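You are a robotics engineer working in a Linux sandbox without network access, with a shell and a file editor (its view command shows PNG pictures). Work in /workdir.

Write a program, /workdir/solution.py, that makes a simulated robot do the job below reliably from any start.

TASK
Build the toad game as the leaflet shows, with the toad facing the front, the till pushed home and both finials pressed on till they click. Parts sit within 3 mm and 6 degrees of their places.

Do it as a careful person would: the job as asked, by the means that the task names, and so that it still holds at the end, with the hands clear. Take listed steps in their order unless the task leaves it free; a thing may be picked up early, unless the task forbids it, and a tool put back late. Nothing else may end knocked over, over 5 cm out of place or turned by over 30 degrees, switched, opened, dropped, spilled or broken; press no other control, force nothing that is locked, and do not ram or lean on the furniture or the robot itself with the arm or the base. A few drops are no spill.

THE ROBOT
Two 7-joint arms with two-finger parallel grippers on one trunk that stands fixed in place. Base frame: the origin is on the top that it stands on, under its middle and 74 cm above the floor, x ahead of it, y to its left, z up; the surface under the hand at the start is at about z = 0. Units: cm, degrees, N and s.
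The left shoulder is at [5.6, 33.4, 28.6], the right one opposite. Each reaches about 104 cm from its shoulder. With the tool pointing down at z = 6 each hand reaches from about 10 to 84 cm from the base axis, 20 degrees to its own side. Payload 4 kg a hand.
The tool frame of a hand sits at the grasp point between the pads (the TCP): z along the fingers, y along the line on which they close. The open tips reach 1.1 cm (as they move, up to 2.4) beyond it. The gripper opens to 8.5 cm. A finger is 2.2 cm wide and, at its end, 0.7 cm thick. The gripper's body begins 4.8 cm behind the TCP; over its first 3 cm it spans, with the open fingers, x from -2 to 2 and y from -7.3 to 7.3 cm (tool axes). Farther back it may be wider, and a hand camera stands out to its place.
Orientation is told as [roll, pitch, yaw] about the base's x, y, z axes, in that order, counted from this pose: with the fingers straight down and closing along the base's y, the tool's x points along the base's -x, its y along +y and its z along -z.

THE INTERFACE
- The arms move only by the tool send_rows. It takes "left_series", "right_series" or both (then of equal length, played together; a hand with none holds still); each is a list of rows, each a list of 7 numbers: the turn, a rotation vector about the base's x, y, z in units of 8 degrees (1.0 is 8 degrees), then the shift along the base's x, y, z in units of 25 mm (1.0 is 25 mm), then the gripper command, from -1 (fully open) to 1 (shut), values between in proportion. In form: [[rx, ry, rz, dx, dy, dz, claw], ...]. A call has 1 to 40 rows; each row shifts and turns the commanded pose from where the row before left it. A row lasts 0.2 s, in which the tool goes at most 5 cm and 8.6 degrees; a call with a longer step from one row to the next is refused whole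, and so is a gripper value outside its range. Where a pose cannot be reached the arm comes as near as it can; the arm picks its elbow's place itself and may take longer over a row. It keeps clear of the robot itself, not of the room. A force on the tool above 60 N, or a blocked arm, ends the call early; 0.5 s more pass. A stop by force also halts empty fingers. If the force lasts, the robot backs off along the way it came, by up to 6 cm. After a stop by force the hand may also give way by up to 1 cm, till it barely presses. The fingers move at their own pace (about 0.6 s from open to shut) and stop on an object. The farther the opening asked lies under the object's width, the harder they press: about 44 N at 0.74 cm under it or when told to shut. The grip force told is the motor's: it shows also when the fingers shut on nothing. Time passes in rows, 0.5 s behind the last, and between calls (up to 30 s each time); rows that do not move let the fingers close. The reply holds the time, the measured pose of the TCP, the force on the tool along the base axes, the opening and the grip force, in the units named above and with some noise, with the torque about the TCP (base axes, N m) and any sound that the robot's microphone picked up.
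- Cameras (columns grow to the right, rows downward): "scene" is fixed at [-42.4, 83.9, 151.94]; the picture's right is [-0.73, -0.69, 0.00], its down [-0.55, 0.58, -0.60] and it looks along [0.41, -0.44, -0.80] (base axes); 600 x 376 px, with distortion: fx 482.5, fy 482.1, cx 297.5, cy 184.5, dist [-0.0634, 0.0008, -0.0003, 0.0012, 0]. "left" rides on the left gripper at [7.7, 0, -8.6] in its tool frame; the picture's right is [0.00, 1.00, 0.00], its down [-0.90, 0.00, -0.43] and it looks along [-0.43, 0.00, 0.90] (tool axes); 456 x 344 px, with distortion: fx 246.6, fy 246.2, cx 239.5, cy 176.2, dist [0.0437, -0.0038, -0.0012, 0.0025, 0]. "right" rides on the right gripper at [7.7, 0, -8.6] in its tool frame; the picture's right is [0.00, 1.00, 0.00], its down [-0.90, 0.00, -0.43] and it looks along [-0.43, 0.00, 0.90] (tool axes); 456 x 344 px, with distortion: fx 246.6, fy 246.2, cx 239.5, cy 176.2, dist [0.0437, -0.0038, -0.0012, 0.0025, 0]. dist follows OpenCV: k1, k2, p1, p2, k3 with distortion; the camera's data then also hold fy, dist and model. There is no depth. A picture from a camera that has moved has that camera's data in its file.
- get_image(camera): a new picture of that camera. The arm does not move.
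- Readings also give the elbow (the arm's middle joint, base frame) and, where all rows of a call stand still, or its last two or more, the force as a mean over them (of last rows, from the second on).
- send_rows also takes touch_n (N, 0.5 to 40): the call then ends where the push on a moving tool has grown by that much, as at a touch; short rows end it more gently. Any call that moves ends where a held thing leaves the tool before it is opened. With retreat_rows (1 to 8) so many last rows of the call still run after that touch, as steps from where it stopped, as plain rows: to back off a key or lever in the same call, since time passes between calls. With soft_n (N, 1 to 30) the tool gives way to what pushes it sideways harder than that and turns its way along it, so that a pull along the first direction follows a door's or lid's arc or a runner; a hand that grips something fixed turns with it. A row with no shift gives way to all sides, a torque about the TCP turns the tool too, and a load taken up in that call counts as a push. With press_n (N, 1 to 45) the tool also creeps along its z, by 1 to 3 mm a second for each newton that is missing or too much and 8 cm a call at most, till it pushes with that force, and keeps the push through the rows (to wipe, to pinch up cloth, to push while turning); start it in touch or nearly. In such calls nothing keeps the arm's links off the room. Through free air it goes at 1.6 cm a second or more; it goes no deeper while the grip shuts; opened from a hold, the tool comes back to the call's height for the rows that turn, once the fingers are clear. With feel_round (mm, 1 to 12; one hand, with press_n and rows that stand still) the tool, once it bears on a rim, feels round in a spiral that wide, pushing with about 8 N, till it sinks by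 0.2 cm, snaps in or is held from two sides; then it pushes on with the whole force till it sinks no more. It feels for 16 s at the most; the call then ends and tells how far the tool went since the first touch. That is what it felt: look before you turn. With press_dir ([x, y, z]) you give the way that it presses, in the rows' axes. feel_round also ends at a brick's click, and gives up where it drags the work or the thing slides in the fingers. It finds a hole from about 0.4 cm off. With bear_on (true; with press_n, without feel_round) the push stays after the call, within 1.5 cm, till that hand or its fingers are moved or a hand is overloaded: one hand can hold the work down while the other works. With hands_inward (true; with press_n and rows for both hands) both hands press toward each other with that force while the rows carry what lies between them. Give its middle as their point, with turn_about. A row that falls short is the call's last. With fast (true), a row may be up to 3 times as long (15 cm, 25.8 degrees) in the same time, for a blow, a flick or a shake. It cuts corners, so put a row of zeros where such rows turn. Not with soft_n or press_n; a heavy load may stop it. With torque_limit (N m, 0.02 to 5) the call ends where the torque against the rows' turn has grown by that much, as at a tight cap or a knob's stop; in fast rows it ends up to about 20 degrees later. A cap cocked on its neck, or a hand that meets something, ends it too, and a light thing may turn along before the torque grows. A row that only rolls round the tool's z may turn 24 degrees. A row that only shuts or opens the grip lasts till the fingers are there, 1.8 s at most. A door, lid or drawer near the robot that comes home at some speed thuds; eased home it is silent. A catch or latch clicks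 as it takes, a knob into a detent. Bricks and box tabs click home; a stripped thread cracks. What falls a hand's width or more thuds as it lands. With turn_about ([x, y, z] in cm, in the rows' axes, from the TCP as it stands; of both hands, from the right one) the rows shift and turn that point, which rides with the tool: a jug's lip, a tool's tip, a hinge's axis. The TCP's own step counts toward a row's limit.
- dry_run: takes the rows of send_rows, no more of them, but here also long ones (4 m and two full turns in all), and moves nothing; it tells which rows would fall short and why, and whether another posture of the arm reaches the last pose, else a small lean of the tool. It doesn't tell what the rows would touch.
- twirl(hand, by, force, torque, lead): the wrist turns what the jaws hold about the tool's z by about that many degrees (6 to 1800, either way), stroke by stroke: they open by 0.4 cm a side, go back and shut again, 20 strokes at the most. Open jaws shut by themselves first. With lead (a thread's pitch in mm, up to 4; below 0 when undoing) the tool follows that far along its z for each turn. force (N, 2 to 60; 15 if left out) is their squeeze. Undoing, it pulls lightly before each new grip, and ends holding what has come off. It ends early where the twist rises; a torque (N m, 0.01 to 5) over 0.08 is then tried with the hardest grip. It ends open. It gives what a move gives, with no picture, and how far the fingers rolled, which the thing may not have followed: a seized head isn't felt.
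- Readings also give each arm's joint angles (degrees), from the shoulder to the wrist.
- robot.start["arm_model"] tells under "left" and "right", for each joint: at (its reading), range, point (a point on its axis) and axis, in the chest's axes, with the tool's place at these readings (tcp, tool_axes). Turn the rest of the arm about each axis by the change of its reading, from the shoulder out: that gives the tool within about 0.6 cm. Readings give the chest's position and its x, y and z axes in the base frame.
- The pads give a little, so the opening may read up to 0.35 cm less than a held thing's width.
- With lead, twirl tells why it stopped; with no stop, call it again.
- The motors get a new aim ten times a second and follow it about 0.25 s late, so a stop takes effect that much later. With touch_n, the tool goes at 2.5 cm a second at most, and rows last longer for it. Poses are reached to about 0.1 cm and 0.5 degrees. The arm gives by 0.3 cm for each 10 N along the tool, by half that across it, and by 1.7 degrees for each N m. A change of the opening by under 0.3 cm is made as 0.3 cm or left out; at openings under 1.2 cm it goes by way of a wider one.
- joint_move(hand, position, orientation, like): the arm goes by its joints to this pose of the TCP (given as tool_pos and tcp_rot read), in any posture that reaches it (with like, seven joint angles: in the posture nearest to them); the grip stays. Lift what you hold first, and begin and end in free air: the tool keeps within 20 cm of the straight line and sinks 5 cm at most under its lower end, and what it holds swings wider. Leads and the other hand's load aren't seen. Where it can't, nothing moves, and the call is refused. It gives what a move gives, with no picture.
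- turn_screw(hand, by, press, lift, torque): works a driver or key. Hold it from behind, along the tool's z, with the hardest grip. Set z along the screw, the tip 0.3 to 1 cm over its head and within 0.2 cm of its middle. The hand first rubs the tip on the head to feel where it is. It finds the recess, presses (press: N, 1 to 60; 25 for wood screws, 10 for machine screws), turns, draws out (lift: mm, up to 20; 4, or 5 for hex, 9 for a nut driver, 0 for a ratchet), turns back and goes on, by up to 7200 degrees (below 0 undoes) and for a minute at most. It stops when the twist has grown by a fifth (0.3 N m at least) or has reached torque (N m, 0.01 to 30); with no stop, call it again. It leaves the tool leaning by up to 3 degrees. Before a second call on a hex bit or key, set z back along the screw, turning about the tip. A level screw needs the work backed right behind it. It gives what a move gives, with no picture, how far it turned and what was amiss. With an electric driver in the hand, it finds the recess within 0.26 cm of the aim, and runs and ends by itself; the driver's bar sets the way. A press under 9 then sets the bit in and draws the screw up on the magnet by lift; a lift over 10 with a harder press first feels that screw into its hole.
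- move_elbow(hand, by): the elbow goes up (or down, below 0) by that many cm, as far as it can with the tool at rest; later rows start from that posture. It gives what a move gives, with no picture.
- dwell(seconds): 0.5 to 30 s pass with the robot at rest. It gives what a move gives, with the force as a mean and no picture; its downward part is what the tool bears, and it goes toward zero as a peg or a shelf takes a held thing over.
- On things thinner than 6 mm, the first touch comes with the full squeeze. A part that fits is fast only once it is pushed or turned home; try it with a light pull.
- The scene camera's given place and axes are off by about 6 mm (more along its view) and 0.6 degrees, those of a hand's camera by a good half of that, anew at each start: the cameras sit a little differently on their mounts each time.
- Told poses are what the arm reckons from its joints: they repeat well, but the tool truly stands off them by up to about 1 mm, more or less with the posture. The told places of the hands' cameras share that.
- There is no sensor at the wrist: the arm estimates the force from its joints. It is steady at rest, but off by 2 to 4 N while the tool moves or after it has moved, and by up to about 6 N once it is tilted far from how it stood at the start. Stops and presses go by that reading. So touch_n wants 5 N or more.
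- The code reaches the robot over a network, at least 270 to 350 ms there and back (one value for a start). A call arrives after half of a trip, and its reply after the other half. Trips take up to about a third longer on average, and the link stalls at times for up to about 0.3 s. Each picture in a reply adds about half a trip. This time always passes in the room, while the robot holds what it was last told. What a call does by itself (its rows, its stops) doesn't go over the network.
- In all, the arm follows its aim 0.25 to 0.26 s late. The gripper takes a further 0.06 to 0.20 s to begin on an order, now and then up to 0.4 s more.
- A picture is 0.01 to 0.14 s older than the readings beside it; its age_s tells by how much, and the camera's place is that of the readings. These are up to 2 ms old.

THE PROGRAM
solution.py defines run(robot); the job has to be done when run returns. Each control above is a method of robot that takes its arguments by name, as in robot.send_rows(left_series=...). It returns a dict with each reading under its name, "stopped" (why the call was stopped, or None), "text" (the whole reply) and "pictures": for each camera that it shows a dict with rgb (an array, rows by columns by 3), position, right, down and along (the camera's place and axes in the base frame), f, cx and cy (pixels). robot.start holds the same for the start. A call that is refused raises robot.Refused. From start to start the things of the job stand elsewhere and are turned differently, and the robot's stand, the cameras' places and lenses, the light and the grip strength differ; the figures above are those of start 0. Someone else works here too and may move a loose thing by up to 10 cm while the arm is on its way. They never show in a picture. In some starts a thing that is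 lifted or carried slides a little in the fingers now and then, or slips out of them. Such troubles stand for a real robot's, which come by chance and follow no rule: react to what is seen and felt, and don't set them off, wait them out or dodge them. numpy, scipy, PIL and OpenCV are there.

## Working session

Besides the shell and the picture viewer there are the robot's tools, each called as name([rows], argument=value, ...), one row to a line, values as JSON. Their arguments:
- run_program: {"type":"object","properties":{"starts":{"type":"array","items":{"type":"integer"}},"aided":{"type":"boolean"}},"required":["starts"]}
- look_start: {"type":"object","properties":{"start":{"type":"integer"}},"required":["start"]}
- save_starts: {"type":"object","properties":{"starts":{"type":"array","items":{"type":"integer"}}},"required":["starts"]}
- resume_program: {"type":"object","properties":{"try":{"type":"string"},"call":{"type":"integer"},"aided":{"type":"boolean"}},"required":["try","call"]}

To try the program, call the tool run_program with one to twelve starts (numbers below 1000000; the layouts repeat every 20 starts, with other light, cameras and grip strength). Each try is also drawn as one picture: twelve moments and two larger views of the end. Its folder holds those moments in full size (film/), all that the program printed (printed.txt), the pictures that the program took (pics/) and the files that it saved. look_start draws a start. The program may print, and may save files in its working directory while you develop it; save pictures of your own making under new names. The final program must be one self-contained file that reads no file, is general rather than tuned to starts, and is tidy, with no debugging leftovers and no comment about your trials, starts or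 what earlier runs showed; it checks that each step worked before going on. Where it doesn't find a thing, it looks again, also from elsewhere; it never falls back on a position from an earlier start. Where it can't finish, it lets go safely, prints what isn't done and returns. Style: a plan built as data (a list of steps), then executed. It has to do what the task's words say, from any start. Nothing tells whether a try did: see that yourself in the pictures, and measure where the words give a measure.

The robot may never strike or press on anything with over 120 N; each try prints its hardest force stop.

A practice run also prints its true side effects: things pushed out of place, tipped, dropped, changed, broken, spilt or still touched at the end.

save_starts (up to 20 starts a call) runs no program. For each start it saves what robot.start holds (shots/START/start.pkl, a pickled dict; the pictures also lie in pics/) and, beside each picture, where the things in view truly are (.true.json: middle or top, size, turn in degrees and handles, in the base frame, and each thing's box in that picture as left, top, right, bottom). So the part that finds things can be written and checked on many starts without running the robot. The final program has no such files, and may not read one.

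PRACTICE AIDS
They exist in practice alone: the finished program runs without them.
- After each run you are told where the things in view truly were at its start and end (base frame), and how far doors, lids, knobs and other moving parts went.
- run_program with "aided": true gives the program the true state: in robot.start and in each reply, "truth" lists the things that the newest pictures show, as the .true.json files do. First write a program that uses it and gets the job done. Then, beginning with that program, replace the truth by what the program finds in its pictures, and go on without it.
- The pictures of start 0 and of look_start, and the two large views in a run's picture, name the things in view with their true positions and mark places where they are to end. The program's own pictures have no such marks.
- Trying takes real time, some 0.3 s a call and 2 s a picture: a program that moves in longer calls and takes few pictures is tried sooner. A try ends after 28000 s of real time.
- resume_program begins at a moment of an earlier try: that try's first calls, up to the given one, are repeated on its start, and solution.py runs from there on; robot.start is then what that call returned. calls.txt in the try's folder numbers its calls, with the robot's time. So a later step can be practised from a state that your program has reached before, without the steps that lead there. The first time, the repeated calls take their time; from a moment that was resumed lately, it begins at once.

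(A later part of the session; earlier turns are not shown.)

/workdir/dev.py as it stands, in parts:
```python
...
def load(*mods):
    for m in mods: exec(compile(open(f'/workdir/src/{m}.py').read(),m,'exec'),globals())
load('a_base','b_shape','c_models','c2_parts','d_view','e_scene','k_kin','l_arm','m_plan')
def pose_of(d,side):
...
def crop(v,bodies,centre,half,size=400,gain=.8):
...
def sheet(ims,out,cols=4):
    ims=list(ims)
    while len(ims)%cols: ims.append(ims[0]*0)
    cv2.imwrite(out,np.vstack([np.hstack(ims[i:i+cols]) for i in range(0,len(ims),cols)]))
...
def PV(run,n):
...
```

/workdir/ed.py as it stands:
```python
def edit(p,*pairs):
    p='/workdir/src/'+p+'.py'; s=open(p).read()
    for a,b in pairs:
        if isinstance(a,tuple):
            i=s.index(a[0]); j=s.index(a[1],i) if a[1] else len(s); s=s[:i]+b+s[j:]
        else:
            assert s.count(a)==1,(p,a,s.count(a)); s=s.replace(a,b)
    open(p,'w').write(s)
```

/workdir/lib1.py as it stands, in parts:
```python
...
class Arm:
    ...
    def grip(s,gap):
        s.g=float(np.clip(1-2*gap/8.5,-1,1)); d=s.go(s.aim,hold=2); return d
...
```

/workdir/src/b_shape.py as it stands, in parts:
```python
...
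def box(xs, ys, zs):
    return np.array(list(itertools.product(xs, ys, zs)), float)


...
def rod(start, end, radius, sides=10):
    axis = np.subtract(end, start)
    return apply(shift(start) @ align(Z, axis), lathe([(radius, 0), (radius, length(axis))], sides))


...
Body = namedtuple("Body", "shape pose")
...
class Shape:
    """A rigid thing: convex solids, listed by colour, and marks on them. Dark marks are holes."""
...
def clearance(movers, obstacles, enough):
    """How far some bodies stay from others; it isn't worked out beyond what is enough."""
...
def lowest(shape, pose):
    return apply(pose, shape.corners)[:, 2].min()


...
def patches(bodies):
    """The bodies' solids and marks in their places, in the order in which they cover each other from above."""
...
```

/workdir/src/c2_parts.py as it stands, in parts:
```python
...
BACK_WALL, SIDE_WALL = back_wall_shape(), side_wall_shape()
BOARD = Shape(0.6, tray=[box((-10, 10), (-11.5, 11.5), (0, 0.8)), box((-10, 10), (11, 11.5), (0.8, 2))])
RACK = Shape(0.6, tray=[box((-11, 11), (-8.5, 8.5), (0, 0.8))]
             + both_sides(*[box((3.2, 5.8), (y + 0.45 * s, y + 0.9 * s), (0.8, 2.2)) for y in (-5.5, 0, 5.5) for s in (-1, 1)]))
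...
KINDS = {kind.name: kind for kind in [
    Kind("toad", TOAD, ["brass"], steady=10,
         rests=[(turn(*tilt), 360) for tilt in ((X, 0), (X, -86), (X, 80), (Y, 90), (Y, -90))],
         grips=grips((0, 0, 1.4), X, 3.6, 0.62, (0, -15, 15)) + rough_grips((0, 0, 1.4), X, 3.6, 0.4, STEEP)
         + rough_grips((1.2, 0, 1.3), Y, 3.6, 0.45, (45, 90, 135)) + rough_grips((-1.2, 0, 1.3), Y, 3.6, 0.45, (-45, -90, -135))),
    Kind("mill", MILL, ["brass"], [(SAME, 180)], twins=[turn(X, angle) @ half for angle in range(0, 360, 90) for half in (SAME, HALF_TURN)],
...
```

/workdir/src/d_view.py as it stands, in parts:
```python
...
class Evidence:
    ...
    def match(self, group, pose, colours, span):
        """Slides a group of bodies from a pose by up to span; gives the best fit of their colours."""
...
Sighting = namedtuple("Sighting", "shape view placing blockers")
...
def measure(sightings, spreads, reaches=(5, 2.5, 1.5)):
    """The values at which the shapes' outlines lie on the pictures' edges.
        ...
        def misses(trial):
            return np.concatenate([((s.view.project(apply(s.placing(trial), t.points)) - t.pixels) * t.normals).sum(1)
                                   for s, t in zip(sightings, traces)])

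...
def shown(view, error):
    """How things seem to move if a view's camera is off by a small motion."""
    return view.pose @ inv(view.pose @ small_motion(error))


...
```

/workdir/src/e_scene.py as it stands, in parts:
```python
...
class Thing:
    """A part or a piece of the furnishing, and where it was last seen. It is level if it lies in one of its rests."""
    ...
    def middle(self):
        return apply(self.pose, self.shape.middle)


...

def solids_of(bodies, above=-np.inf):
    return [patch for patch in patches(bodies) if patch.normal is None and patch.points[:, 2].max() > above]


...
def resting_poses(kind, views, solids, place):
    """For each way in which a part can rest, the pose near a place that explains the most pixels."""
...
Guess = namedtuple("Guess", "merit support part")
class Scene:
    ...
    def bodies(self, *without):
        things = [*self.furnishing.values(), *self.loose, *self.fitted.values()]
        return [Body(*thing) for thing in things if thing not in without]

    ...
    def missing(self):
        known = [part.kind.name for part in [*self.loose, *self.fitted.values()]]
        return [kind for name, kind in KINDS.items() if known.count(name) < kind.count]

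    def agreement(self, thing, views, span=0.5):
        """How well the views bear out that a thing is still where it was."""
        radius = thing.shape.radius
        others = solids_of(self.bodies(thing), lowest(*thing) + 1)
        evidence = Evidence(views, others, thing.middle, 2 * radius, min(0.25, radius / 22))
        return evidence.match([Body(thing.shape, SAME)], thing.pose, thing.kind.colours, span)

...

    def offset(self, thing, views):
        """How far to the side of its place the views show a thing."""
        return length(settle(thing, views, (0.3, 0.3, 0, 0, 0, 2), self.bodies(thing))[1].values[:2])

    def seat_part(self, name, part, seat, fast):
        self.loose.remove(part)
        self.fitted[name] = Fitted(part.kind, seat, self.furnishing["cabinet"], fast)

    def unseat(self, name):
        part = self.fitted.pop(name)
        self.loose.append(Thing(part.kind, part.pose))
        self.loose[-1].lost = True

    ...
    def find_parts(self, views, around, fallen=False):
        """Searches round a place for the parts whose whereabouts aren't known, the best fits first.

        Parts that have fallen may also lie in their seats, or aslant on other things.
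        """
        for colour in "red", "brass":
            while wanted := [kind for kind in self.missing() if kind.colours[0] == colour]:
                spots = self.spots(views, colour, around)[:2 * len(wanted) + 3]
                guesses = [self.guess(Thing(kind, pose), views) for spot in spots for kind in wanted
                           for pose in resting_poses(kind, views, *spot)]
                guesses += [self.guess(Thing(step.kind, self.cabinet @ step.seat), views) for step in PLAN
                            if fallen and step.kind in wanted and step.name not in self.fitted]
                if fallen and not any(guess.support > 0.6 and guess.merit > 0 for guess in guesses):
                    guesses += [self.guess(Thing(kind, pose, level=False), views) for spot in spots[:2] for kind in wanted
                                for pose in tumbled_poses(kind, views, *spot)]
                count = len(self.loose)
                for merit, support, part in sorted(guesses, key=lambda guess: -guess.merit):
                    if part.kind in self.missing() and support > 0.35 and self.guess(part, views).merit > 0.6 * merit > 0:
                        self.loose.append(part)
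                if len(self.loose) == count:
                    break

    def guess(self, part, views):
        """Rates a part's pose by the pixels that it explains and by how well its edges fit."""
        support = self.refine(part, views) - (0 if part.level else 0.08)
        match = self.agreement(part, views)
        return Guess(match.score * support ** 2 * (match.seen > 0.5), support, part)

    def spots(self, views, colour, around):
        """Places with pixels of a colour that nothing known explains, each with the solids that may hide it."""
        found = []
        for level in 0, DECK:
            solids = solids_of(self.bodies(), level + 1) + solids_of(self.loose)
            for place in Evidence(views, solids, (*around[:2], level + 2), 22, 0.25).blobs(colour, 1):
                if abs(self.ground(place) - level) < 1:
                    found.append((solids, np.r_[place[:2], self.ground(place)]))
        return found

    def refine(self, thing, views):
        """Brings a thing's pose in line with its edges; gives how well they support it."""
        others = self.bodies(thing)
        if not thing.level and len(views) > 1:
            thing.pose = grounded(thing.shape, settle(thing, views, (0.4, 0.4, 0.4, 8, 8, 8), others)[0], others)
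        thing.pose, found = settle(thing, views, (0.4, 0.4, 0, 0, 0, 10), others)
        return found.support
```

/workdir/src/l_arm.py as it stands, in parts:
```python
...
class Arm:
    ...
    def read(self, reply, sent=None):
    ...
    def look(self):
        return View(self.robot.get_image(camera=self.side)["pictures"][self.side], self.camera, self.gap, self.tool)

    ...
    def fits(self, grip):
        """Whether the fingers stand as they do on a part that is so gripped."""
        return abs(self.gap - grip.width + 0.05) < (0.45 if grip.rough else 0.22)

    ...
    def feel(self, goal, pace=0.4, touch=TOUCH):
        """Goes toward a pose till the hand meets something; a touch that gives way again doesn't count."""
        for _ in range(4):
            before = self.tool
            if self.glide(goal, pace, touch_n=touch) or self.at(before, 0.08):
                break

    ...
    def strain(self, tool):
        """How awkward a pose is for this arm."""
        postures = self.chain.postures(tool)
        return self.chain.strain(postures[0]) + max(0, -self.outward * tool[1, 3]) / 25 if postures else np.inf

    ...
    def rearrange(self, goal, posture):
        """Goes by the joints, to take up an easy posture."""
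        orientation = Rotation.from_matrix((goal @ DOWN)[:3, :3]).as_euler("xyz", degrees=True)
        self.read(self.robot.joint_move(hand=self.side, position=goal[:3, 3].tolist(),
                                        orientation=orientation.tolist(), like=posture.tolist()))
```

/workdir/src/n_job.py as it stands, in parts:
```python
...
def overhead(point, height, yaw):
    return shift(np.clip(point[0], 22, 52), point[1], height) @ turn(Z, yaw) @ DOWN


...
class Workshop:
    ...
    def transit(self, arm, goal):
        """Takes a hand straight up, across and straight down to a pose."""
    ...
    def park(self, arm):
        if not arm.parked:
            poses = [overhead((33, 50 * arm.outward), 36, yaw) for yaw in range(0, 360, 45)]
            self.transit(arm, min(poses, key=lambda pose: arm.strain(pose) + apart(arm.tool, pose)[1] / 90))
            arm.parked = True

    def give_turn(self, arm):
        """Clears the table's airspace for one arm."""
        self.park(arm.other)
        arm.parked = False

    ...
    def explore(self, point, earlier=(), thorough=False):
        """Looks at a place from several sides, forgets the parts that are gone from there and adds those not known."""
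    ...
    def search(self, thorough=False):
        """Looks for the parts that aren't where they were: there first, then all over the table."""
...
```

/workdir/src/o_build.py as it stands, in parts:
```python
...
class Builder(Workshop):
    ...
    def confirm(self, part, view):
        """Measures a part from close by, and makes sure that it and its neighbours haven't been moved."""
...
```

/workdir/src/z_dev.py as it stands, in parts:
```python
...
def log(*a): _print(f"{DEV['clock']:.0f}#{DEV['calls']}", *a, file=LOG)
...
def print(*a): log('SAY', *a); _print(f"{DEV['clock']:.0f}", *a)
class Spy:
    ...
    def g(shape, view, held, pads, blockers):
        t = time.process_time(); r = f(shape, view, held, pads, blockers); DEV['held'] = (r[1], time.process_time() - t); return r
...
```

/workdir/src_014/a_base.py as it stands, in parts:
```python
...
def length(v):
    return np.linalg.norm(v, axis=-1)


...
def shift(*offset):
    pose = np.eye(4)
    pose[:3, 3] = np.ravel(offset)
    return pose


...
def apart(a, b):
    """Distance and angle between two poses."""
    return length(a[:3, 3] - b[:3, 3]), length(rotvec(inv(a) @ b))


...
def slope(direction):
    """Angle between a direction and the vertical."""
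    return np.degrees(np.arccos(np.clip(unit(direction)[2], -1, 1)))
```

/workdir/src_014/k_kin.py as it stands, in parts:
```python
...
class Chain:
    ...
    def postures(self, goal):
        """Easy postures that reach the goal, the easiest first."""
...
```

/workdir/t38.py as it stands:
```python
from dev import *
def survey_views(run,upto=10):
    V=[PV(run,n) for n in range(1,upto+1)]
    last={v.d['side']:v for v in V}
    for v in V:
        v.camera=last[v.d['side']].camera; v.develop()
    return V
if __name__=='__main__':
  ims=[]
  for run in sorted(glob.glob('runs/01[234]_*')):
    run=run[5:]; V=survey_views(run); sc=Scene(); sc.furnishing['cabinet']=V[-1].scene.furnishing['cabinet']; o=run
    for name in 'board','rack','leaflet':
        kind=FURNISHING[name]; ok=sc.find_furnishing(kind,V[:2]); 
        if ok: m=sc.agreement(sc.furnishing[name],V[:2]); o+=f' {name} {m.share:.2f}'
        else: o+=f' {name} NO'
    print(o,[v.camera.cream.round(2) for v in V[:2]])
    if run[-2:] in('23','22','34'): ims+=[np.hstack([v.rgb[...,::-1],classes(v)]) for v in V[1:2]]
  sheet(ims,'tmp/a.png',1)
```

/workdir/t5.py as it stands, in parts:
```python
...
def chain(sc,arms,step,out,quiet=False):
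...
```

```bash
cd /workdir && export OMP_NUM_THREADS=1 && cat > t62.py <<'E'
from dev import *
C=[c for c in pickle.load(open('tmp/cases.pkl','rb')) if len(c[5])>2 and c[2][2]<2.5]
ims=[]
for run,name,c,tilt,yaw,ns in C:
    far=[n for n,r in ns if r>25][:2]; near=[n for n,r in ns if r<25][:1]
    print(run,name,c,tilt)
    for group in far,near,far+near:
        if not group: continue
        V=[PV(run,n) for n in group]; sc=V[-1].scene; kind=KINDS[name]
        sc.loose=[p for p in sc.loose if length(p.middle[:2]-c[:2])>3]
        out=[]
        for pose in resting_poses(kind,V,solids_of(sc.bodies(),1),np.r_[c[:2],0]):
            p=Thing(kind,pose); m0=sc.agreement(p,V); s=sc.refine(p,V); m=sc.agreement(p,V)
            out.append(f"t{slope(p.pose[:3,2]):.0f} err {length(p.middle-c):.2f} score {m.score:.1f} share {m.share:.2f} sup {s:.2f}")
        print('    ',group,' | '.join(out))
    for n in far[:1]+near: ims.append(crop(PV(run,n),[],c,2.6,160))
sheet(ims,'tmp/a.png',8)
E
python t62.py
```

```text
014_start29 finial [35.8, -41.1, 1.6] 0
     [53, 54] t0 err 0.05 score 7.1 share 0.71 sup 0.63 | t101 err 1.06 score 4.3 share 0.33 sup 0.43
     [55] t0 err 0.24 score 3.9 share 0.65 sup 0.66 | t101 err 1.00 score 3.2 share 0.43 sup 0.34
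     [53, 54, 55] t0 err 0.09 score 11.0 share 0.69 sup 0.62 | t101 err 0.94 score 6.9 share 0.35 sup 0.31
014_start29 finial [35.7, -39.2, 1.1] 101
     [62, 63] t0 err 0.60 score 4.9 share 0.49 sup 0.41 | t101 err 0.13 score 5.9 share 0.46 sup 0.39
     [64] t0 err 0.57 score 1.3 share 0.14 sup 0.16 | t101 err 1.30 score 1.5 share 0.16 sup 0.22
     [62, 63, 64] t0 err 0.53 score 5.9 share 0.30 sup 0.27 | t101 err 0.04 score 7.3 share 0.31 sup 0.32
014_start32 finial [39.0, -8.0, 1.1] 101
     [65, 66] t0 err 0.61 score 5.0 share 0.50 sup 0.35 | t101 err 0.15 score 7.5 share 0.57 sup 0.45
     [67] t0 err 0.69 score 3.8 share 0.53 sup 0.18 | t101 err 0.04 score 4.5 share 0.53 sup 0.46
     [65, 66, 67] t0 err 0.59 score 8.8 share 0.51 sup 0.32 | t101 err 0.08 score 11.9 share 0.55 sup 0.45
014_start32 finial [38.4, -9.5, 1.6] 0
     [68, 69] t0 err 0.08 score 8.3 share 0.81 sup 0.72 | t101 err 1.01 score 5.8 share 0.43 sup 0.42
     [70] t0 err 0.21 score 4.4 share 0.74 sup 0.54 | t101 err 0.97 score 3.7 share 0.50 sup 0.37
     [68, 69, 70] t0 err 0.07 score 12.7 share 0.78 sup 0.65 | t101 err 0.91 score 9.0 share 0.43 sup 0.38
015_start27 finial [39.0, -39.9, 1.1] 101
     [54, 55] t0 err 0.65 score 7.0 share 0.70 sup 0.39 | t101 err 0.16 score 9.5 share 0.73 sup 0.59
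     [58] t0 err 0.76 score 3.0 share 0.42 sup 0.30 | t101 err 0.20 score 5.9 share 0.85 sup 0.65
     [54, 55, 58] t0 err 0.71 score 9.9 share 0.59 sup 0.34 | t101 err 0.14 score 14.8 share 0.74 sup 0.64
015_start27 finial [39.5, -39.6, 1.1] 101
     [69, 70] t0 err 0.63 score 6.8 share 0.67 sup 0.26 | t101 err 0.22 score 9.3 share 0.71 sup 0.57
     [73] t0 err 0.73 score 2.7 share 0.40 sup 0.29 | t101 err 0.27 score 5.3 share 0.78 sup 0.41
     [69, 70, 73] t0 err 0.64 score 9.3 share 0.56 sup 0.29 | t101 err 0.07 score 14.6 share 0.74 sup 0.49
015_start27 finial [39.5, -39.4, 1.1] 101
     [78, 79] t0 err 0.60 score 6.9 share 0.68 sup 0.38 | t101 err 0.25 score 9.3 share 0.71 sup 0.56
     [82] t0 err 1.03 score 4.6 share 0.78 sup 0.34 | t101 err 0.20 score 5.4 share 0.72 sup 0.66
     [78, 79, 82] t0 err 0.75 score 11.4 share 0.71 sup 0.35 | t101 err 0.19 score 14.3 share 0.70 sup 0.60
015_start27 finial [38.9, -39.4, 1.1] 101
     [98, 99] t0 err 0.62 score 6.8 share 0.68 sup 0.30 | t101 err 0.19 score 9.3 share 0.72 sup 0.59
     [102] t0 err 0.82 score 4.5 share 0.77 sup 0.35 | t101 err 0.15 score 5.3 share 0.71 sup 0.66
     [98, 99, 102] t0 err 0.71 score 11.3 share 0.71 sup 0.31 | t101 err 0.13 score 14.4 share 0.71 sup 0.60
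016_start42 finial [47.5, 12.4, 1.6] 0
     [54, 55] t0 err 0.17 score 7.6 share 0.76 sup 0.73 | t101 err 1.04 score 5.1 share 0.38 sup 0.41
     [56] t0 err 0.25 score 4.1 share 0.70 sup 0.64 | t101 err 0.98 score 3.6 share 0.48 sup 0.50
     [54, 55, 56] t0 err 0.19 score 11.7 share 0.74 sup 0.71 | t101 err 1.00 score 8.6 share 0.41 sup 0.40
016_start43 finial [39.5, -36.3, 1.6] 0
     [54, 55] t0 err 0.16 score 7.2 share 0.71 sup 0.72 | t101 err 1.16 score 4.3 share 0.33 sup 0.48
     [56] t0 err 0.45 score 3.1 share 0.51 sup 0.60 | t101 err 1.19 score 2.4 share 0.32 sup 0.31
     [54, 55, 56] t0 err 0.16 score 10.4 share 0.65 sup 0.63 | t101 err 1.03 score 6.5 share 0.31 sup 0.36
016_start47 finial [38.9, -40.4, 1.1] 101
     [64, 65] t0 err 0.77 score 6.4 share 0.65 sup 0.44 | t101 err 0.23 score 9.1 share 0.70 sup 0.63
     [66] t0 err 0.63 score 2.9 share 0.66 sup 0.25 | t101 err 0.14 score 4.5 share 0.71 sup 0.41
     [64, 65, 66] t0 err 0.61 score 9.4 share 0.65 sup 0.36 | t101 err 0.22 score 13.6 share 0.70 sup 0.58
016_start47 finial [39.7, -41.2, 1.6] 0
     [67, 68] t0 err 0.07 score 7.9 share 0.78 sup 0.76 | t101 err 1.07 score 5.0 share 0.38 sup 0.45
     [69] t0 err 0.28 score 4.2 share 0.71 sup 0.69 | t101 err 1.01 score 3.7 share 0.49 sup 0.34
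     [67, 68, 69] t0 err 0.07 score 12.2 share 0.76 sup 0.70 | t101 err 1.07 score 8.0 share 0.39 sup 0.35
016_start49 finial [39.6, -40.9, 1.6] 0
     [55, 56] t0 err 0.09 score 6.7 share 0.66 sup 0.80 | t101 err 1.01 score 4.0 share 0.30 sup 0.45
     [57] t0 err 0.28 score 4.0 share 0.68 sup 0.69 | t101 err 1.06 score 3.3 share 0.44 sup 0.36
     [55, 56, 57] t0 err 0.10 score 10.8 share 0.68 sup 0.76 | t101 err 1.06 score 6.9 share 0.33 sup 0.48
016_start49 finial [39.3, -40.3, 1.6] 0
     [70, 71] t0 err 0.09 score 6.5 share 0.65 sup 0.73 | t101 err 1.04 score 3.7 share 0.28 sup 0.41
     [72] t0 err 0.30 score 3.9 share 0.66 sup 0.72 | t101 err 1.06 score 3.2 share 0.43 sup 0.36
     [70, 71, 72] t0 err 0.09 score 10.4 share 0.65 sup 0.68 | t101 err 1.07 score 6.6 share 0.32 sup 0.42
016_start52 mill [39.0, 0.4, 1.1] 45
     [28, 29] t0 err 0.03 score 16.0 share 0.80 sup 0.72
     [30] t0 err 0.07 score 10.7 share 0.89 sup 0.58
     [28, 29, 30] t0 err 0.04 score 26.4 share 0.83 sup 0.70
016_start52 finial [38.8, 0.0, 1.1] 101
     [67, 68] t0 err 0.60 score 4.8 share 0.47 sup 0.29 | t101 err 0.23 score 7.6 share 0.60 sup 0.35
     [80] t0 err 0.78 score 4.0 share 0.64 sup 0.15 | t101 err 1.00 score 6.2 share 0.91 sup 0.71
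     [67, 68, 80] t0 err 0.67 score 7.9 share 0.49 sup 0.23 | t101 err 0.28 score 11.0 share 0.54 sup 0.25
016_start52 finial [39.3, 7.8, 1.1] 101
     [81, 82] t0 err 0.54 score 6.2 share 0.61 sup 0.43 | t101 err 0.08 score 7.8 share 0.59 sup 0.37
     [81, 82] t0 err 0.54 score 6.2 share 0.61 sup 0.43 | t101 err 0.08 score 7.8 share 0.59 sup 0.37
016_start55 finial [39.2, -39.9, 1.1] 101
     [54, 55] t0 err 0.78 score 7.4 share 0.75 sup 0.38 | t101 err 0.16 score 9.5 share 0.73 sup 0.61
     [56] t0 err 0.54 score 6.2 share 0.71 sup 0.24 | t101 err 0.13 score 7.7 share 0.76 sup 0.77
     [54, 55, 56] t0 err 0.66 score 13.4 share 0.71 sup 0.30 | t101 err 0.14 score 17.4 share 0.75 sup 0.65
016_start55 finial [39.4, -40.3, 1.6] 0
     [57, 58] t0 err 0.12 score 8.1 share 0.80 sup 0.75 | t101 err 0.99 score 5.5 share 0.42 sup 0.39
     [59] t0 err 0.19 score 5.4 share 0.92 sup 0.70 | t101 err 0.70 score 4.8 share 0.65 sup 0.49
     [57, 58, 59] t0 err 0.19 score 13.3 share 0.83 sup 0.73 | t101 err 0.78 score 9.2 share 0.46 sup 0.39
016_start59 finial [39.0, -48.8, 1.6] 0
     [50, 51] t0 err 0.11 score 7.7 share 0.77 sup 0.71 | t101 err 0.99 score 4.8 share 0.36 sup 0.40
     [52] t0 err 0.11 score 4.9 share 0.85 sup 0.81 | t101 err 0.71 score 4.2 share 0.56 sup 0.43
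     [50, 51, 52] t0 err 0.13 score 12.5 share 0.79 sup 0.71 | t101 err 1.00 score 8.4 share 0.41 sup 0.38
016_start59 finial [39.3, -16.3, 1.6] 0
     [57, 58] t0 err 0.15 score 8.0 share 0.80 sup 0.67 | t101 err 1.20 score 5.4 share 0.41 sup 0.30
     [59] t0 err 0.32 score 2.3 share 0.39 sup 0.43 | t101 err 1.04 score 1.4 share 0.19 sup 0.36
     [57, 58, 59] t0 err 0.15 score 10.3 share 0.65 sup 0.57 | t101 err 1.09 score 6.5 share 0.32 sup 0.28
```

View /workdir/tmp/a.png

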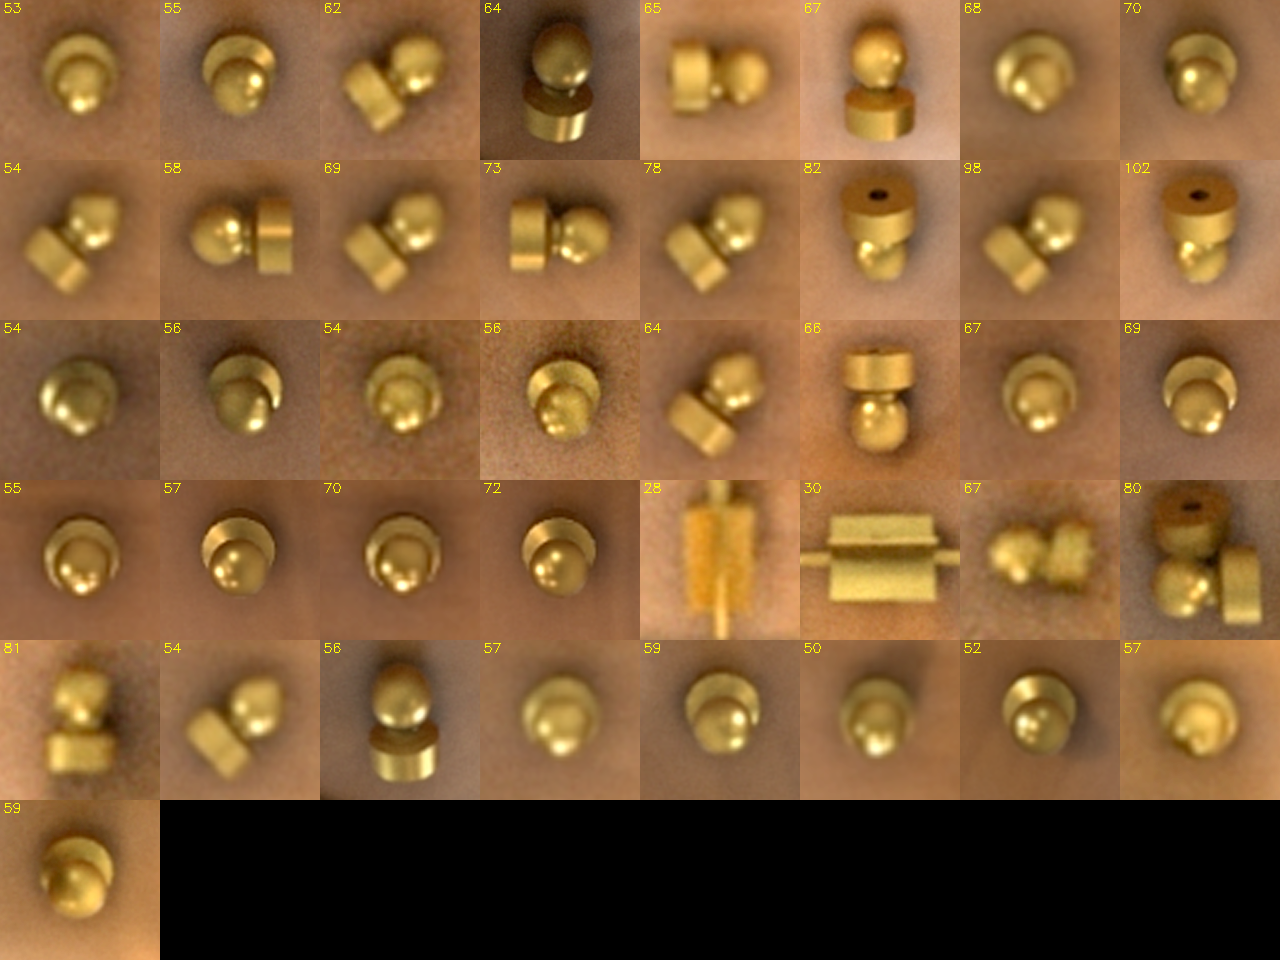

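```bash
cd /workdir && export OMP_NUM_THREADS=1 && cat > t63.py <<'E'
from dev import *
run=sys.argv[1]; V=[PV(run,n) for n in eval(sys.argv[2])]; sc=V[-1].scene; kinds=[KINDS[k] for k in sys.argv[3].split(',')]
at=np.mean([v.tool[:3,3] for v in V],0); G=[]
for spot in sc.spots(V,kinds[0].colours[0],at)[:5]:
    for kind in kinds:
        for pose in resting_poses(kind,V,*spot):
            p=Thing(kind,pose); s=sc.refine(p,V); m=sc.agreement(p,V); G.append((m.score*s,p))
            print(spot[1].round(1),kind.name,p.middle.round(1),f"t{slope(p.pose[:3,2]):.0f} score {m.score:.1f} share {m.share:.2f} seen {m.seen:.1f} sup {s:.2f} clear {clearance([p],sc.bodies(),1):.2f}")
if G:
    p=max(G,key=lambda g:g[0])[1]; ims=[crop(v,[Body(*p)],p.middle,6,320) for v in V]
    for v in V: v.rgb=np.uint8(255*np.dstack([v.chance['table'],v.chance['brass'],v.chance['wood']]))
    sheet(ims+[crop(v,[],p.middle,6,320) for v in V],'tmp/a.png',len(V))
E
python t63.py 016_start52 "range(108,112)" finial
```

```text
[38.7  0.8  0. ] finial [39.3 -1.3  1.6] t0 score 4.6 share 0.26 seen 1.7 sup 0.28 clear 1.00
[38.7  0.8  0. ] finial [39.3 -1.5  1.1] t101 score 6.0 share 0.36 seen 1.6 sup 0.35 clear 1.00
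[24.6  2.5  7. ] finial [23.8 -0.5  8.6] t0 score 1.5 share 0.28 seen 0.5 sup 0.35 clear -1.03
[24.6  2.5  7. ] finial [24.1  1.   8.1] t101 score 3.7 share 0.50 seen 0.8 sup 0.86 clear -1.10
```

View /workdir/tmp/a.png

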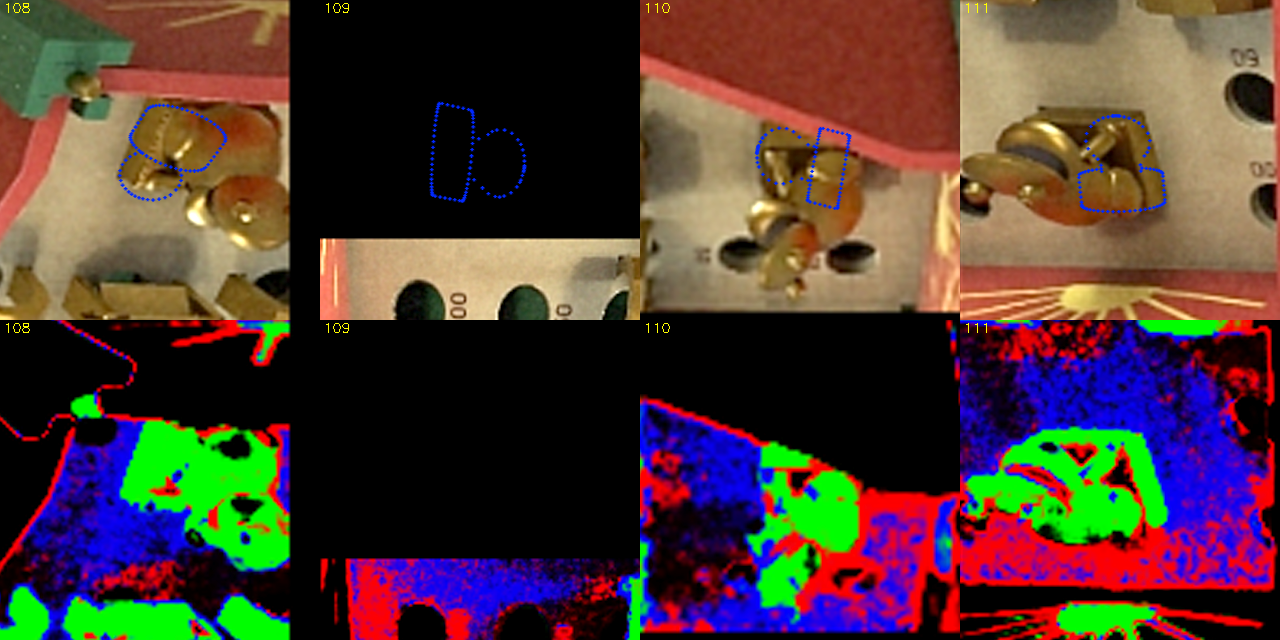

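```bash
cd /workdir && cat t45.py; grep -n "elbow" -r src | head; python - <<'E'
import pickle
d=pickle.load(open('shots/0/start.pkl','rb')); print(d.keys()); print(d['arm_model']['left'])
E
```

```text
from t38 import *
from multiprocessing import Pool
def one(run):
    V=survey_views(run); sc=Scene(); sc.furnishing={'cabinet':V[-1].scene.furnishing['cabinet']}; tr=true_scene(int(run.split('start')[1])); t0=time.time()
    for name in 'board','rack','leaflet': sc.find_furnishing(FURNISHING[name],V[:2])
    out=run+' '+' '.join(f'{k[:3]}{length(sc.furnishing[k].middle-t.middle):.1f}' if k in sc.furnishing else k+' NO' for k,t in tr.furnishing.items())
    sets=[([V[1],V[4],V[5]],'rack'),([V[0],V[8],V[9]],'board')] if not run.endswith('23') else [([V[0],V[6],V[7]],'board')]
    for views,tray in sets: sc.find_parts(views,sc.furnishing[tray].middle)
    for t in tr.loose:
        c=[p for p in sc.loose if p.kind is t.kind and length(p.middle-t.middle)<1.5]
        if not c: out+=f' MISSING {t.kind.name}'; continue
        p=c[0]; e=length(p.middle-t.middle); a=min(apart(p.pose@w,t.pose)[1] for w in t.kind.twins) if t.kind.name!='finial' else abs(slope(p.pose[:3,2])-slope(t.pose[:3,2]))
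        if e>.35 or a>3: out+=f' {t.kind.name} {e:.2f}/{a:.0f}'
    return out+f' n={len(sc.loose)} {time.time()-t0:.0f}s'
if __name__=='__main__':
    for o in Pool(2).map(one,[r[5:] for r in sorted(glob.glob('runs/01[234]_*'))]): print(o)
dict_keys(['stopped', 'text', 'clock', 'left_tool_pos', 'left_tcp_rot', 'left_ft_force', 'left_wrist_torque', 'left_finger_gap', 'left_gripper_force', 'left_joint angles', 'left_elbow', 'right_tool_pos', 'right_tcp_rot', 'right_ft_force', 'right_wrist_torque', 'right_finger_gap', 'right_gripper_force', 'right_joint angles', 'right_elbow', 'chest position', 'chest axes', 'pictures', 'arm_model'])
{'at': [-45.48, 26.48, -92.01, 89.08, 26.49, 91.67, 134.08], 'range': [[-175.0, 175.0], [-126.0, 126.0], [-175.0, 175.0], [2.0, 145.0], [-175.0, 175.0], [-117.0, 117.0], [-175.0, 175.0]], 'point': [[6.0, 33.0, -12.83], [5.62, 33.38, 0.0], [11.74, 40.51, 18.83], [17.9, 46.81, 37.95], [31.98, 31.45, 38.86], [39.34, 23.84, 39.18], [39.34, 23.82, 22.43]], 'axis': [[0.0, 0.0, -1.0], [-0.7129, 0.7012, 0.0], [0.3127, 0.3179, 0.8951], [0.6523, 0.6131, -0.4456], [0.6954, -0.718, 0.0301], [0.7183, 0.6957, 0.0003], [0.0008, -0.0005, -1.0]], 'slides': [False, False, False, False, False, False, False], 'tcp': [39.35, 23.81, 8.23], 'tool_axes': [[-1.0, -0.0001, -0.0008], [-0.0001, 1.0, -0.0005], [0.0008, -0.0005, -1.0]]}
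```

```bash
cd /workdir && cp -r src src_016 && python - <<'E'
from ed import edit
edit('c_models',("""BOARD = Shape(0.6, tray=[box((-10, 10), (-11.5, 11.5), (0, 0.8)), box((-10, 10), (11, 11.5), (0.8, 2))])
""","""BOARD = Shape(0.6, tray=[box((-10, 10), (-11.5, 11.5), (0, 0.8)), box((-10, 10), (10.85, 11.5), (0.8, 2)),
                         *[rod((x, 8.5, 0.8), (x, 8.5, 1.5), 0.25, 6) for x in (2.5, 7)]])
"""))
edit('e_scene',
("""def solids_of(bodies, above=-np.inf):
    return [patch for patch in patches(bodies) if patch.normal is None and patch.points[:, 2].max() > above]
""","""def solids_of(bodies, above=-np.inf, colours=()):
    \"\"\"The solids that may hide a thing, since they reach above some height, or pass for it by their colour.\"\"\"
    return [patch for patch in patches(bodies)
            if patch.normal is None and (patch.points[:, 2].max() > above or patch.colour in colours)]
"""),
("others = solids_of(self.bodies(thing), lowest(*thing) + 1)","others = solids_of(self.bodies(thing), lowest(*thing) + 1, thing.kind.colours)"),
("solids = solids_of(self.bodies(), level + 1) + solids_of(self.loose)","solids = solids_of(self.bodies(), level + 1, [colour]) + solids_of(self.loose)"),
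(("    def offset(self, thing, views):","    def seat_part"),'''    def offsets(self, views):
        """How far to the side of its seat the views show each fitted part, in the cabinet's frame."""
        def placing(number, index, values):
            errors, shifts = values[:6 * len(views)].reshape(-1, 6), values[6 * len(views):].reshape(-1, 2)
            return shown(views[number], errors[number]) @ self.cabinet @ shift(*shifts[index], 0) @ game[index].pose

        game, things = self.game(), [self.furnishing["cabinet"], *self.fitted.values()]
        sightings = [Sighting(thing.shape, view, partial(placing, number, index), view.hand + self.bodies(thing))
                     for number, view in enumerate(views) for index, thing in enumerate(things)]
        found = measure(sightings, [0.15] * 6 * len(views) + [0, 0] + [0.25, 0.25] * len(self.fitted))
        return dict(zip(self.fitted, found.values[6 * len(views) + 2:].reshape(-1, 2)))

'''),
("""                    if part.kind in self.missing() and support > 0.35 and self.guess(part, views).merit > 0.6 * merit > 0:
""","""                    if part.kind in self.missing() and self.guess(part, views).merit > 0.6 * merit > 0:
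"""),
("for merit, support, part in sorted(","for merit, _, part in sorted("),
("""        return Guess(match.score * support ** 2 * (match.seen > 0.5), support, part)
""","""        free = clearance([part], [*self.loose, *self.fitted.values()], 0.1) > -0.45
        likely = free and match.seen > 0.5 and support > 0.2 and support + match.share > 0.72
        return Guess(match.score * support * likely, support, part)
"""))
E
cat t38.py | head -20
cat > t64.py <<'E'
from dev import *
import re
from multiprocessing import Pool
def one(run):
    L=open(f'runs/{run}/log.txt').read().split('\n'); out=[]
    for i,l in enumerate(L):
        if 'offset toad' in l:
            ns=[int(re.search(r'LOOK (\d+)',k).group(1)) for k in L[:i] if ' LOOK ' in k][-2:]
            V=[PV(run,n) for n in ns]; sc=V[-1].scene; t=time.time()
            o=sc.offsets(V); out.append(f'{run} '+' '.join(f'{n.split()[-1][:4]} {length(v):.2f}' for n,v in o.items())+f" till y {o.get('till',[0,0])[1]:.2f} {time.time()-t:.1f}s")
    return '\n'.join(out[:4])
if __name__=='__main__':
    for o in Pool(2).map(one,[r[5:] for r in sorted(glob.glob('runs/01[56]_*'))]):
        if o: print(o)
E
OMP_NUM_THREADS=1 python t64.py
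```

```text
from dev import *
def survey_views(run,upto=10):
    V=[PV(run,n) for n in range(1,upto+1)]
    last={v.d['side']:v for v in V}
    for v in V:
        v.camera=last[v.d['side']].camera; v.develop()
    return V
if __name__=='__main__':
  ims=[]
  for run in sorted(glob.glob('runs/01[234]_*')):
    run=run[5:]; V=survey_views(run); sc=Scene(); sc.furnishing['cabinet']=V[-1].scene.furnishing['cabinet']; o=run
    for name in 'board','rack','leaflet':
        kind=FURNISHING[name]; ok=sc.find_furnishing(kind,V[:2]); 
        if ok: m=sc.agreement(sc.furnishing[name],V[:2]); o+=f' {name} {m.share:.2f}'
        else: o+=f' {name} NO'
    print(o,[v.camera.cream.round(2) for v in V[:2]])
    if run[-2:] in('23','22','34'): ims+=[np.hstack([v.rgb[...,::-1],classes(v)]) for v in V[1:2]]
  sheet(ims,'tmp/a.png',1)Traceback (most recent call last):
  File "<stdin>", line 2, in <module>
  File "/workdir/ed.py", line 7, in edit
    assert s.count(a)==1,(p,a,s.count(a)); s=s.replace(a,b)
           ^^^^^^^^^^^^^
AssertionError: ('/workdir/src/c_models.py', 'BOARD = Shape(0.6, tray=[box((-10, 10), (-11.5, 11.5), (0, 0.8)), box((-10, 10), (11, 11.5), (0.8, 2))])\n', 0)
multiprocessing.pool.RemoteTraceback: 
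"""
Traceback (most recent call last):
  File "/workdir/t64.py", line 10, in one
    o=sc.offsets(V); out.append(f'{run} '+' '.join(f'{n.split()[-1][:4]} {length(v):.2f}' for n,v in o.items())+f" till y {o.get('till',[0,0])[1]:.2f} {time.time()-t:.1f}s")
      ^^^^^^^^^^
AttributeError: 'Scene' object has no attribute 'offsets'. Did you mean: 'offset'?
"""

The above exception was the direct cause of the following exception:

Traceback (most recent call last):
  File "/workdir/t64.py", line 13, in <module>
    for o in Pool(2).map(one,[r[5:] for r in sorted(glob.glob('runs/01[56]_*'))]):
             ~~~~~~~~~~~^^^^^^^^^^^^^^^^^^^^^^^^^^^^^^^^^^^^^^^^^^^^^^^^^^^^^^^^^
AttributeError: 'Scene' object has no attribute 'offsets'
```

```bash
cd /workdir && python - <<'E'
from ed import edit
edit('c2_parts',("""BOARD = Shape(0.6, tray=[box((-10, 10), (-11.5, 11.5), (0, 0.8)), box((-10, 10), (11, 11.5), (0.8, 2))])
""","""BOARD = Shape(0.6, tray=[box((-10, 10), (-11.5, 11.5), (0, 0.8)), box((-10, 10), (10.85, 11.5), (0.8, 2)),
                         *[rod((x, 8.5, 0.8), (x, 8.5, 1.5), 0.25, 6) for x in (2.5, 7)]])
"""))
edit('e_scene',
("""def solids_of(bodies, above=-np.inf):
    return [patch for patch in patches(bodies) if patch.normal is None and patch.points[:, 2].max() > above]
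""","""def solids_of(bodies, above=-np.inf, colours=()):
    \"\"\"The solids that may hide a thing, since they reach above some height, or pass for it by their colour.\"\"\"
    return [patch for patch in patches(bodies)
            if patch.normal is None and (patch.points[:, 2].max() > above or patch.colour in colours)]
"""),
("others = solids_of(self.bodies(thing), lowest(*thing) + 1)","others = solids_of(self.bodies(thing), lowest(*thing) + 1, thing.kind.colours)"),
("solids = solids_of(self.bodies(), level + 1) + solids_of(self.loose)","solids = solids_of(self.bodies(), level + 1, [colour]) + solids_of(self.loose)"),
(("    def offset(self, thing, views):","    def seat_part"),'''    def offsets(self, views):
        """How far to the side of its seat the views show each fitted part, in the cabinet's frame."""
        def placing(number, index, values):
            errors, shifts = values[:6 * len(views)].reshape(-1, 6), values[6 * len(views):].reshape(-1, 2)
            return shown(views[number], errors[number]) @ self.cabinet @ shift(*shifts[index], 0) @ game[index].pose

        game, things = self.game(), [self.furnishing["cabinet"], *self.fitted.values()]
        sightings = [Sighting(thing.shape, view, partial(placing, number, index), view.hand + self.bodies(thing))
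                     for number, view in enumerate(views) for index, thing in enumerate(things)]
        found = measure(sightings, [0.15] * 6 * len(views) + [0, 0] + [0.25, 0.25] * len(self.fitted))
        return dict(zip(self.fitted, found.values[6 * len(views) + 2:].reshape(-1, 2)))

'''),
("""                    if part.kind in self.missing() and support > 0.35 and self.guess(part, views).merit > 0.6 * merit > 0:
""","""                    if part.kind in self.missing() and self.guess(part, views).merit > 0.6 * merit > 0:
"""),
("for merit, support, part in sorted(","for merit, _, part in sorted("),
("""        return Guess(match.score * support ** 2 * (match.seen > 0.5), support, part)
""","""        free = clearance([part], [*self.loose, *self.fitted.values()], 0.1) > -0.45
        likely = free and match.seen > 0.5 and support > 0.2 and support + match.share > 0.72
        return Guess(match.score * support * likely, support, part)
"""))
E
OMP_NUM_THREADS=1 python t64.py
```

```text
015_start38 toad 0.30 mill 0.17 brid 0.05 brid 0.01 wall 0.11 wall 0.08 wall 0.15 fini 0.04 fini 0.04 till 0.05 till y -0.05 1.3s
016_start43 toad 0.17 mill 0.07 brid 0.08 brid 0.12 wall 0.22 wall 0.37 wall 0.08 fini 0.03 fini 0.04 till 0.02 till y -0.02 1.4s
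016_start45 toad 0.25 mill 0.05 brid 0.06 brid 0.05 wall 0.07 wall 0.06 wall 0.07 fini 0.09 fini 0.04 till 0.12 till y 0.00 1.1s
016_start46 toad 0.26 mill 0.06 brid 0.08 brid 0.05 wall 0.04 wall 0.10 wall 0.35 fini 0.07 fini 0.04 till 0.04 till y -0.02 1.4s
016_start47 toad 0.18 mill 0.12 brid 0.02 brid 0.06 wall 0.09 wall 0.11 wall 0.16 fini 0.08 fini 0.03 till 0.04 till y -0.04 1.1s
016_start48 toad 0.22 mill 0.09 brid 0.04 brid 0.08 wall 0.06 wall 0.07 wall 0.08 fini 0.06 fini 0.03 till 0.10 till y -0.04 1.1s
016_start48 toad 0.20 mill 0.15 brid 0.06 brid 0.07 wall 0.07 wall 0.05 wall 0.08 fini 0.04 fini 0.02 till 0.10 till y -0.04 1.1s
016_start49 toad 0.12 mill 0.06 brid 0.11 brid 0.06 wall 0.11 wall 0.35 wall 0.04 fini 0.03 fini 0.08 till 0.04 till y 0.02 0.9s
016_start50 toad 0.08 mill 0.11 brid 0.04 brid 0.15 wall 0.19 wall 0.50 wall 0.37 fini 0.12 fini 0.09 till 0.13 till y -0.05 1.0s
016_start50 toad 0.09 mill 0.05 brid 0.02 wall 0.15 wall 0.28 wall 0.23 fini 0.11 fini 0.04 till 0.13 till y -0.05 0.9s
016_start50 toad 0.22 mill 0.12 brid 0.12 wall 0.54 wall 0.33 wall 0.32 fini 0.11 fini 0.07 till 0.14 brid 0.03 till y -0.04 1.0s
016_start50 toad 0.25 mill 0.09 brid 0.11 wall 0.18 wall 0.09 wall 0.26 fini 0.10 fini 0.04 till 0.13 brid 0.05 till y -0.04 1.0s
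016_start51 toad 0.08 mill 0.09 brid 0.05 brid 0.02 wall 0.04 wall 0.14 wall 0.24 fini 0.04 fini 0.06 till 0.05 till y 0.00 1.1s
016_start55 toad 0.14 mill 0.05 brid 0.11 brid 0.04 wall 0.11 wall 0.35 wall 0.04 fini 0.06 fini 0.06 till 0.05 till y -0.03 1.1s
016_start59 toad 0.17 mill 0.03 brid 0.11 brid 0.18 wall 0.01 wall 0.03 wall 0.14 fini 0.04 fini 0.02 till 0.04 till y -0.03 1.1s
016_start59 toad 0.15 mill 0.01 brid 0.06 brid 0.17 wall 0.03 wall 0.11 wall 0.12 fini 0.04 fini 0.04 till 0.04 till y -0.03 1.0s
016_start59 toad 0.18 mill 0.03 brid 0.12 brid 0.12 wall 0.03 wall 0.07 wall 0.15 fini 0.02 fini 0.05 till 0.07 till y -0.03 1.0s
016_start59 toad 0.13 mill 0.03 brid 0.04 brid 0.15 wall 0.02 wall 0.02 wall 0.13 fini 0.03 fini 0.02 till 0.08 till y -0.02 1.0s
```

```bash
cd /workdir && python - <<'E'
from ed import edit
edit('l_arm',
("""        self.angles = np.array(reply[f"{self.side}_joint angles"])
""","""        self.angles, self.elbow = np.array(reply[f"{self.side}_joint angles"]), np.array(reply[f"{self.side}_elbow"])
"""))
edit('n_job',
(("    def park(self, arm):","    def give_turn"),'''    def park(self, arm):
        """Takes an arm out to its side, with its elbow too."""
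        if not arm.parked:
            poses = [overhead((33, 50 * arm.outward), 36, yaw) for yaw in range(0, 360, 45)]
            self.transit(arm, min(poses, key=lambda pose: arm.strain(pose) + apart(arm.tool, pose)[1] / 90))
            if arm.outward * arm.elbow[1] < 30:
                easiest = min(poses, key=arm.strain)
                arm.rearrange(easiest, arm.chain.postures(easiest)[0])
            arm.parked = True

'''),
("""        self.search()

    def calibrate""","""        self.search(thorough=False)

    def calibrate"""),
("""        for part in scene.loose[known:]:
            scene.refine(part, views)
""","""        trays = [scene.furnishing[name] for name in ("board", "rack") if name in scene.furnishing]
        for thing in scene.loose[known:] + [tray for tray in trays if length(tray.middle - point) < 8]:
            scene.refine(thing, views)
"""),
(("    def search(self, thorough=False):","    def track_cabinet"),'''    def search(self, places=(), thorough=True):
        """Looks for the parts whose whereabouts aren't known: at some likely places first, then all over the table."""
        start = places[0] if places else np.zeros(3)
        grid = [np.array((x, y, 0.0)) for x in (24, 44) for y in range(-44, 45, 22)]
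        for point in [*places, *sorted(grid, key=lambda point: length(point - start))]:
            if self.scene.missing():
                self.explore(point, thorough=thorough)

'''))
edit('o_build',
("""        self.search()
        for step, part in""","""        places = [part.middle for part in scene.loose if part.lost]
        scene.loose = [part for part in scene.loose if not part.lost]
        self.search(places)
        for step, part in"""),
("return self.search(thorough=True)","return self.search()"),
("""        for thorough in False, True:
            if part in self.scene.loose or part.kind in self.scene.missing():
                self.explore(part.middle, thorough=thorough)
""","""        self.explore(part.middle)
        self.search([part.middle])
"""),
(("""        for step in self.plan:
            part = scene.fitted.get(step.name)""","    def inspect"),"""        offsets = scene.offsets(views)
        for step in filter(lambda step: step.name in offsets, self.plan):
            if step.insert == "slide in":
                scene.fitted[step.name].fast = offsets[step.name][1] > -0.2
            elif step.insert == "set in" and length(offsets[step.name]) > 0.5:
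                scene.unseat(step.name)

"""),
("""            if not arm.fits(grip):
                arm.feel(closed)
""","""            if arm.gap > EMPTY and not arm.fits(grip):
                arm.feel(closed)
"""),
("""        self.confirm(part, arm.look())
""","""        self.scene.misses.append(tool)
        self.confirm(part, arm.look())
"""),
("""            part.lost = True
            self.scene.misses.append(tool)
""","""            part.lost = True
"""),
("""        arm.part, arm.grip = part, grip._replace(""","""        self.scene.misses.pop()
        arm.part, arm.grip = part, grip._replace("""),
("""        self.give_turn(arm)
        self.actions[step.insert](arm, step, seat)
""","""        self.give_turn(arm)
        with self.scene.attempt(target.pose @ arm.grip.tool):
            self.actions[step.insert](arm, step, seat)
"""))
edit('l_arm',("TOUCH = 7       # the force that counts as a touch","EMPTY = 0.25    # the opening under which the fingers hold nothing\nTOUCH = 7       # the force that counts as a touch"),("if self.gap < 0.25:","if self.gap < EMPTY:"))
E
grep -n "def pick_up" -A42 src/o_build.py
```

```text
123:    def pick_up(self, carry):
124-        arm, part, grip, opening = carry.arm, carry.part, carry.grip, carry.source.opening
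125-        part.pose = carry.source.pose
126-        tool = part.pose @ grip.tool
127-        out, obstacles = way_out(tool), self.scene.bodies()
128-        back = next((back for back in (8, 10, 12, 15) if room([shift(back * out) @ tool], OPEN, obstacles) > 0.4), 18)
129-        self.give_turn(arm)
130-        arm.opening = OPEN
131-        self.transit(arm, shift(back * out) @ tool)
132-        self.scene.misses.append(tool)
133-        self.confirm(part, arm.look())
134-        tool = part.pose @ grip.tool
135-        tips = apply(tool, gripper_shapes(round(opening, 1))[0].corners)
136-        above = min(np.max(apply(part.pose, part.shape.corners) @ out) - np.min(tips @ out) + 0.6, 8)
137-        arm.set_fingers(opening)
138-        arm.close_in(shift(above * out) @ tool)
139-        arm.feel(tool, 0.5, TOUCH + 1)
140-        if arm.at(tool, 0.25):
141-            arm.set_fingers(SHUT)
142-        closed = arm.tool
143-        if arm.fits(grip):
144-            arm.glide(shift(2.5 * out) @ arm.sent, 0.7)
145-            if arm.gap > EMPTY and not arm.fits(grip):
146-                arm.feel(closed)
147-        if not arm.fits(grip):
148-            part.lost = True
149-            arm.set_fingers(opening)
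150-            arm.move(8 * out)
151-            raise Setback(f"the fingers didn't get hold of the {part.kind.name}")
152-        self.scene.misses.pop()
153-        arm.part, arm.grip = part, grip._replace(tool=grip.tool @ shift(apply(inv(tool), closed[:3, 3]) * (1, 0, 1)))
154-        arm.move(5 * Z, 1.5)
155-
156-    def confirm(self, part, view):
157-        """Measures a part from close by, and makes sure that it and its neighbours haven't been moved."""
158-        before = part.middle
159-        for other in self.scene.loose:
160-            other.lost = length(other.middle - before) < 16 and self.scene.gone(other, [view])
161-        support = self.scene.refine(part, [view])
162-        moved = length(part.middle - before) > 0.6
163-        part.lost |= support < (0.45 if moved else 0.2)
164-        if moved or any(other.lost for other in self.scene.loose):
165-            raise Setback("a part isn't where it was seen")
```

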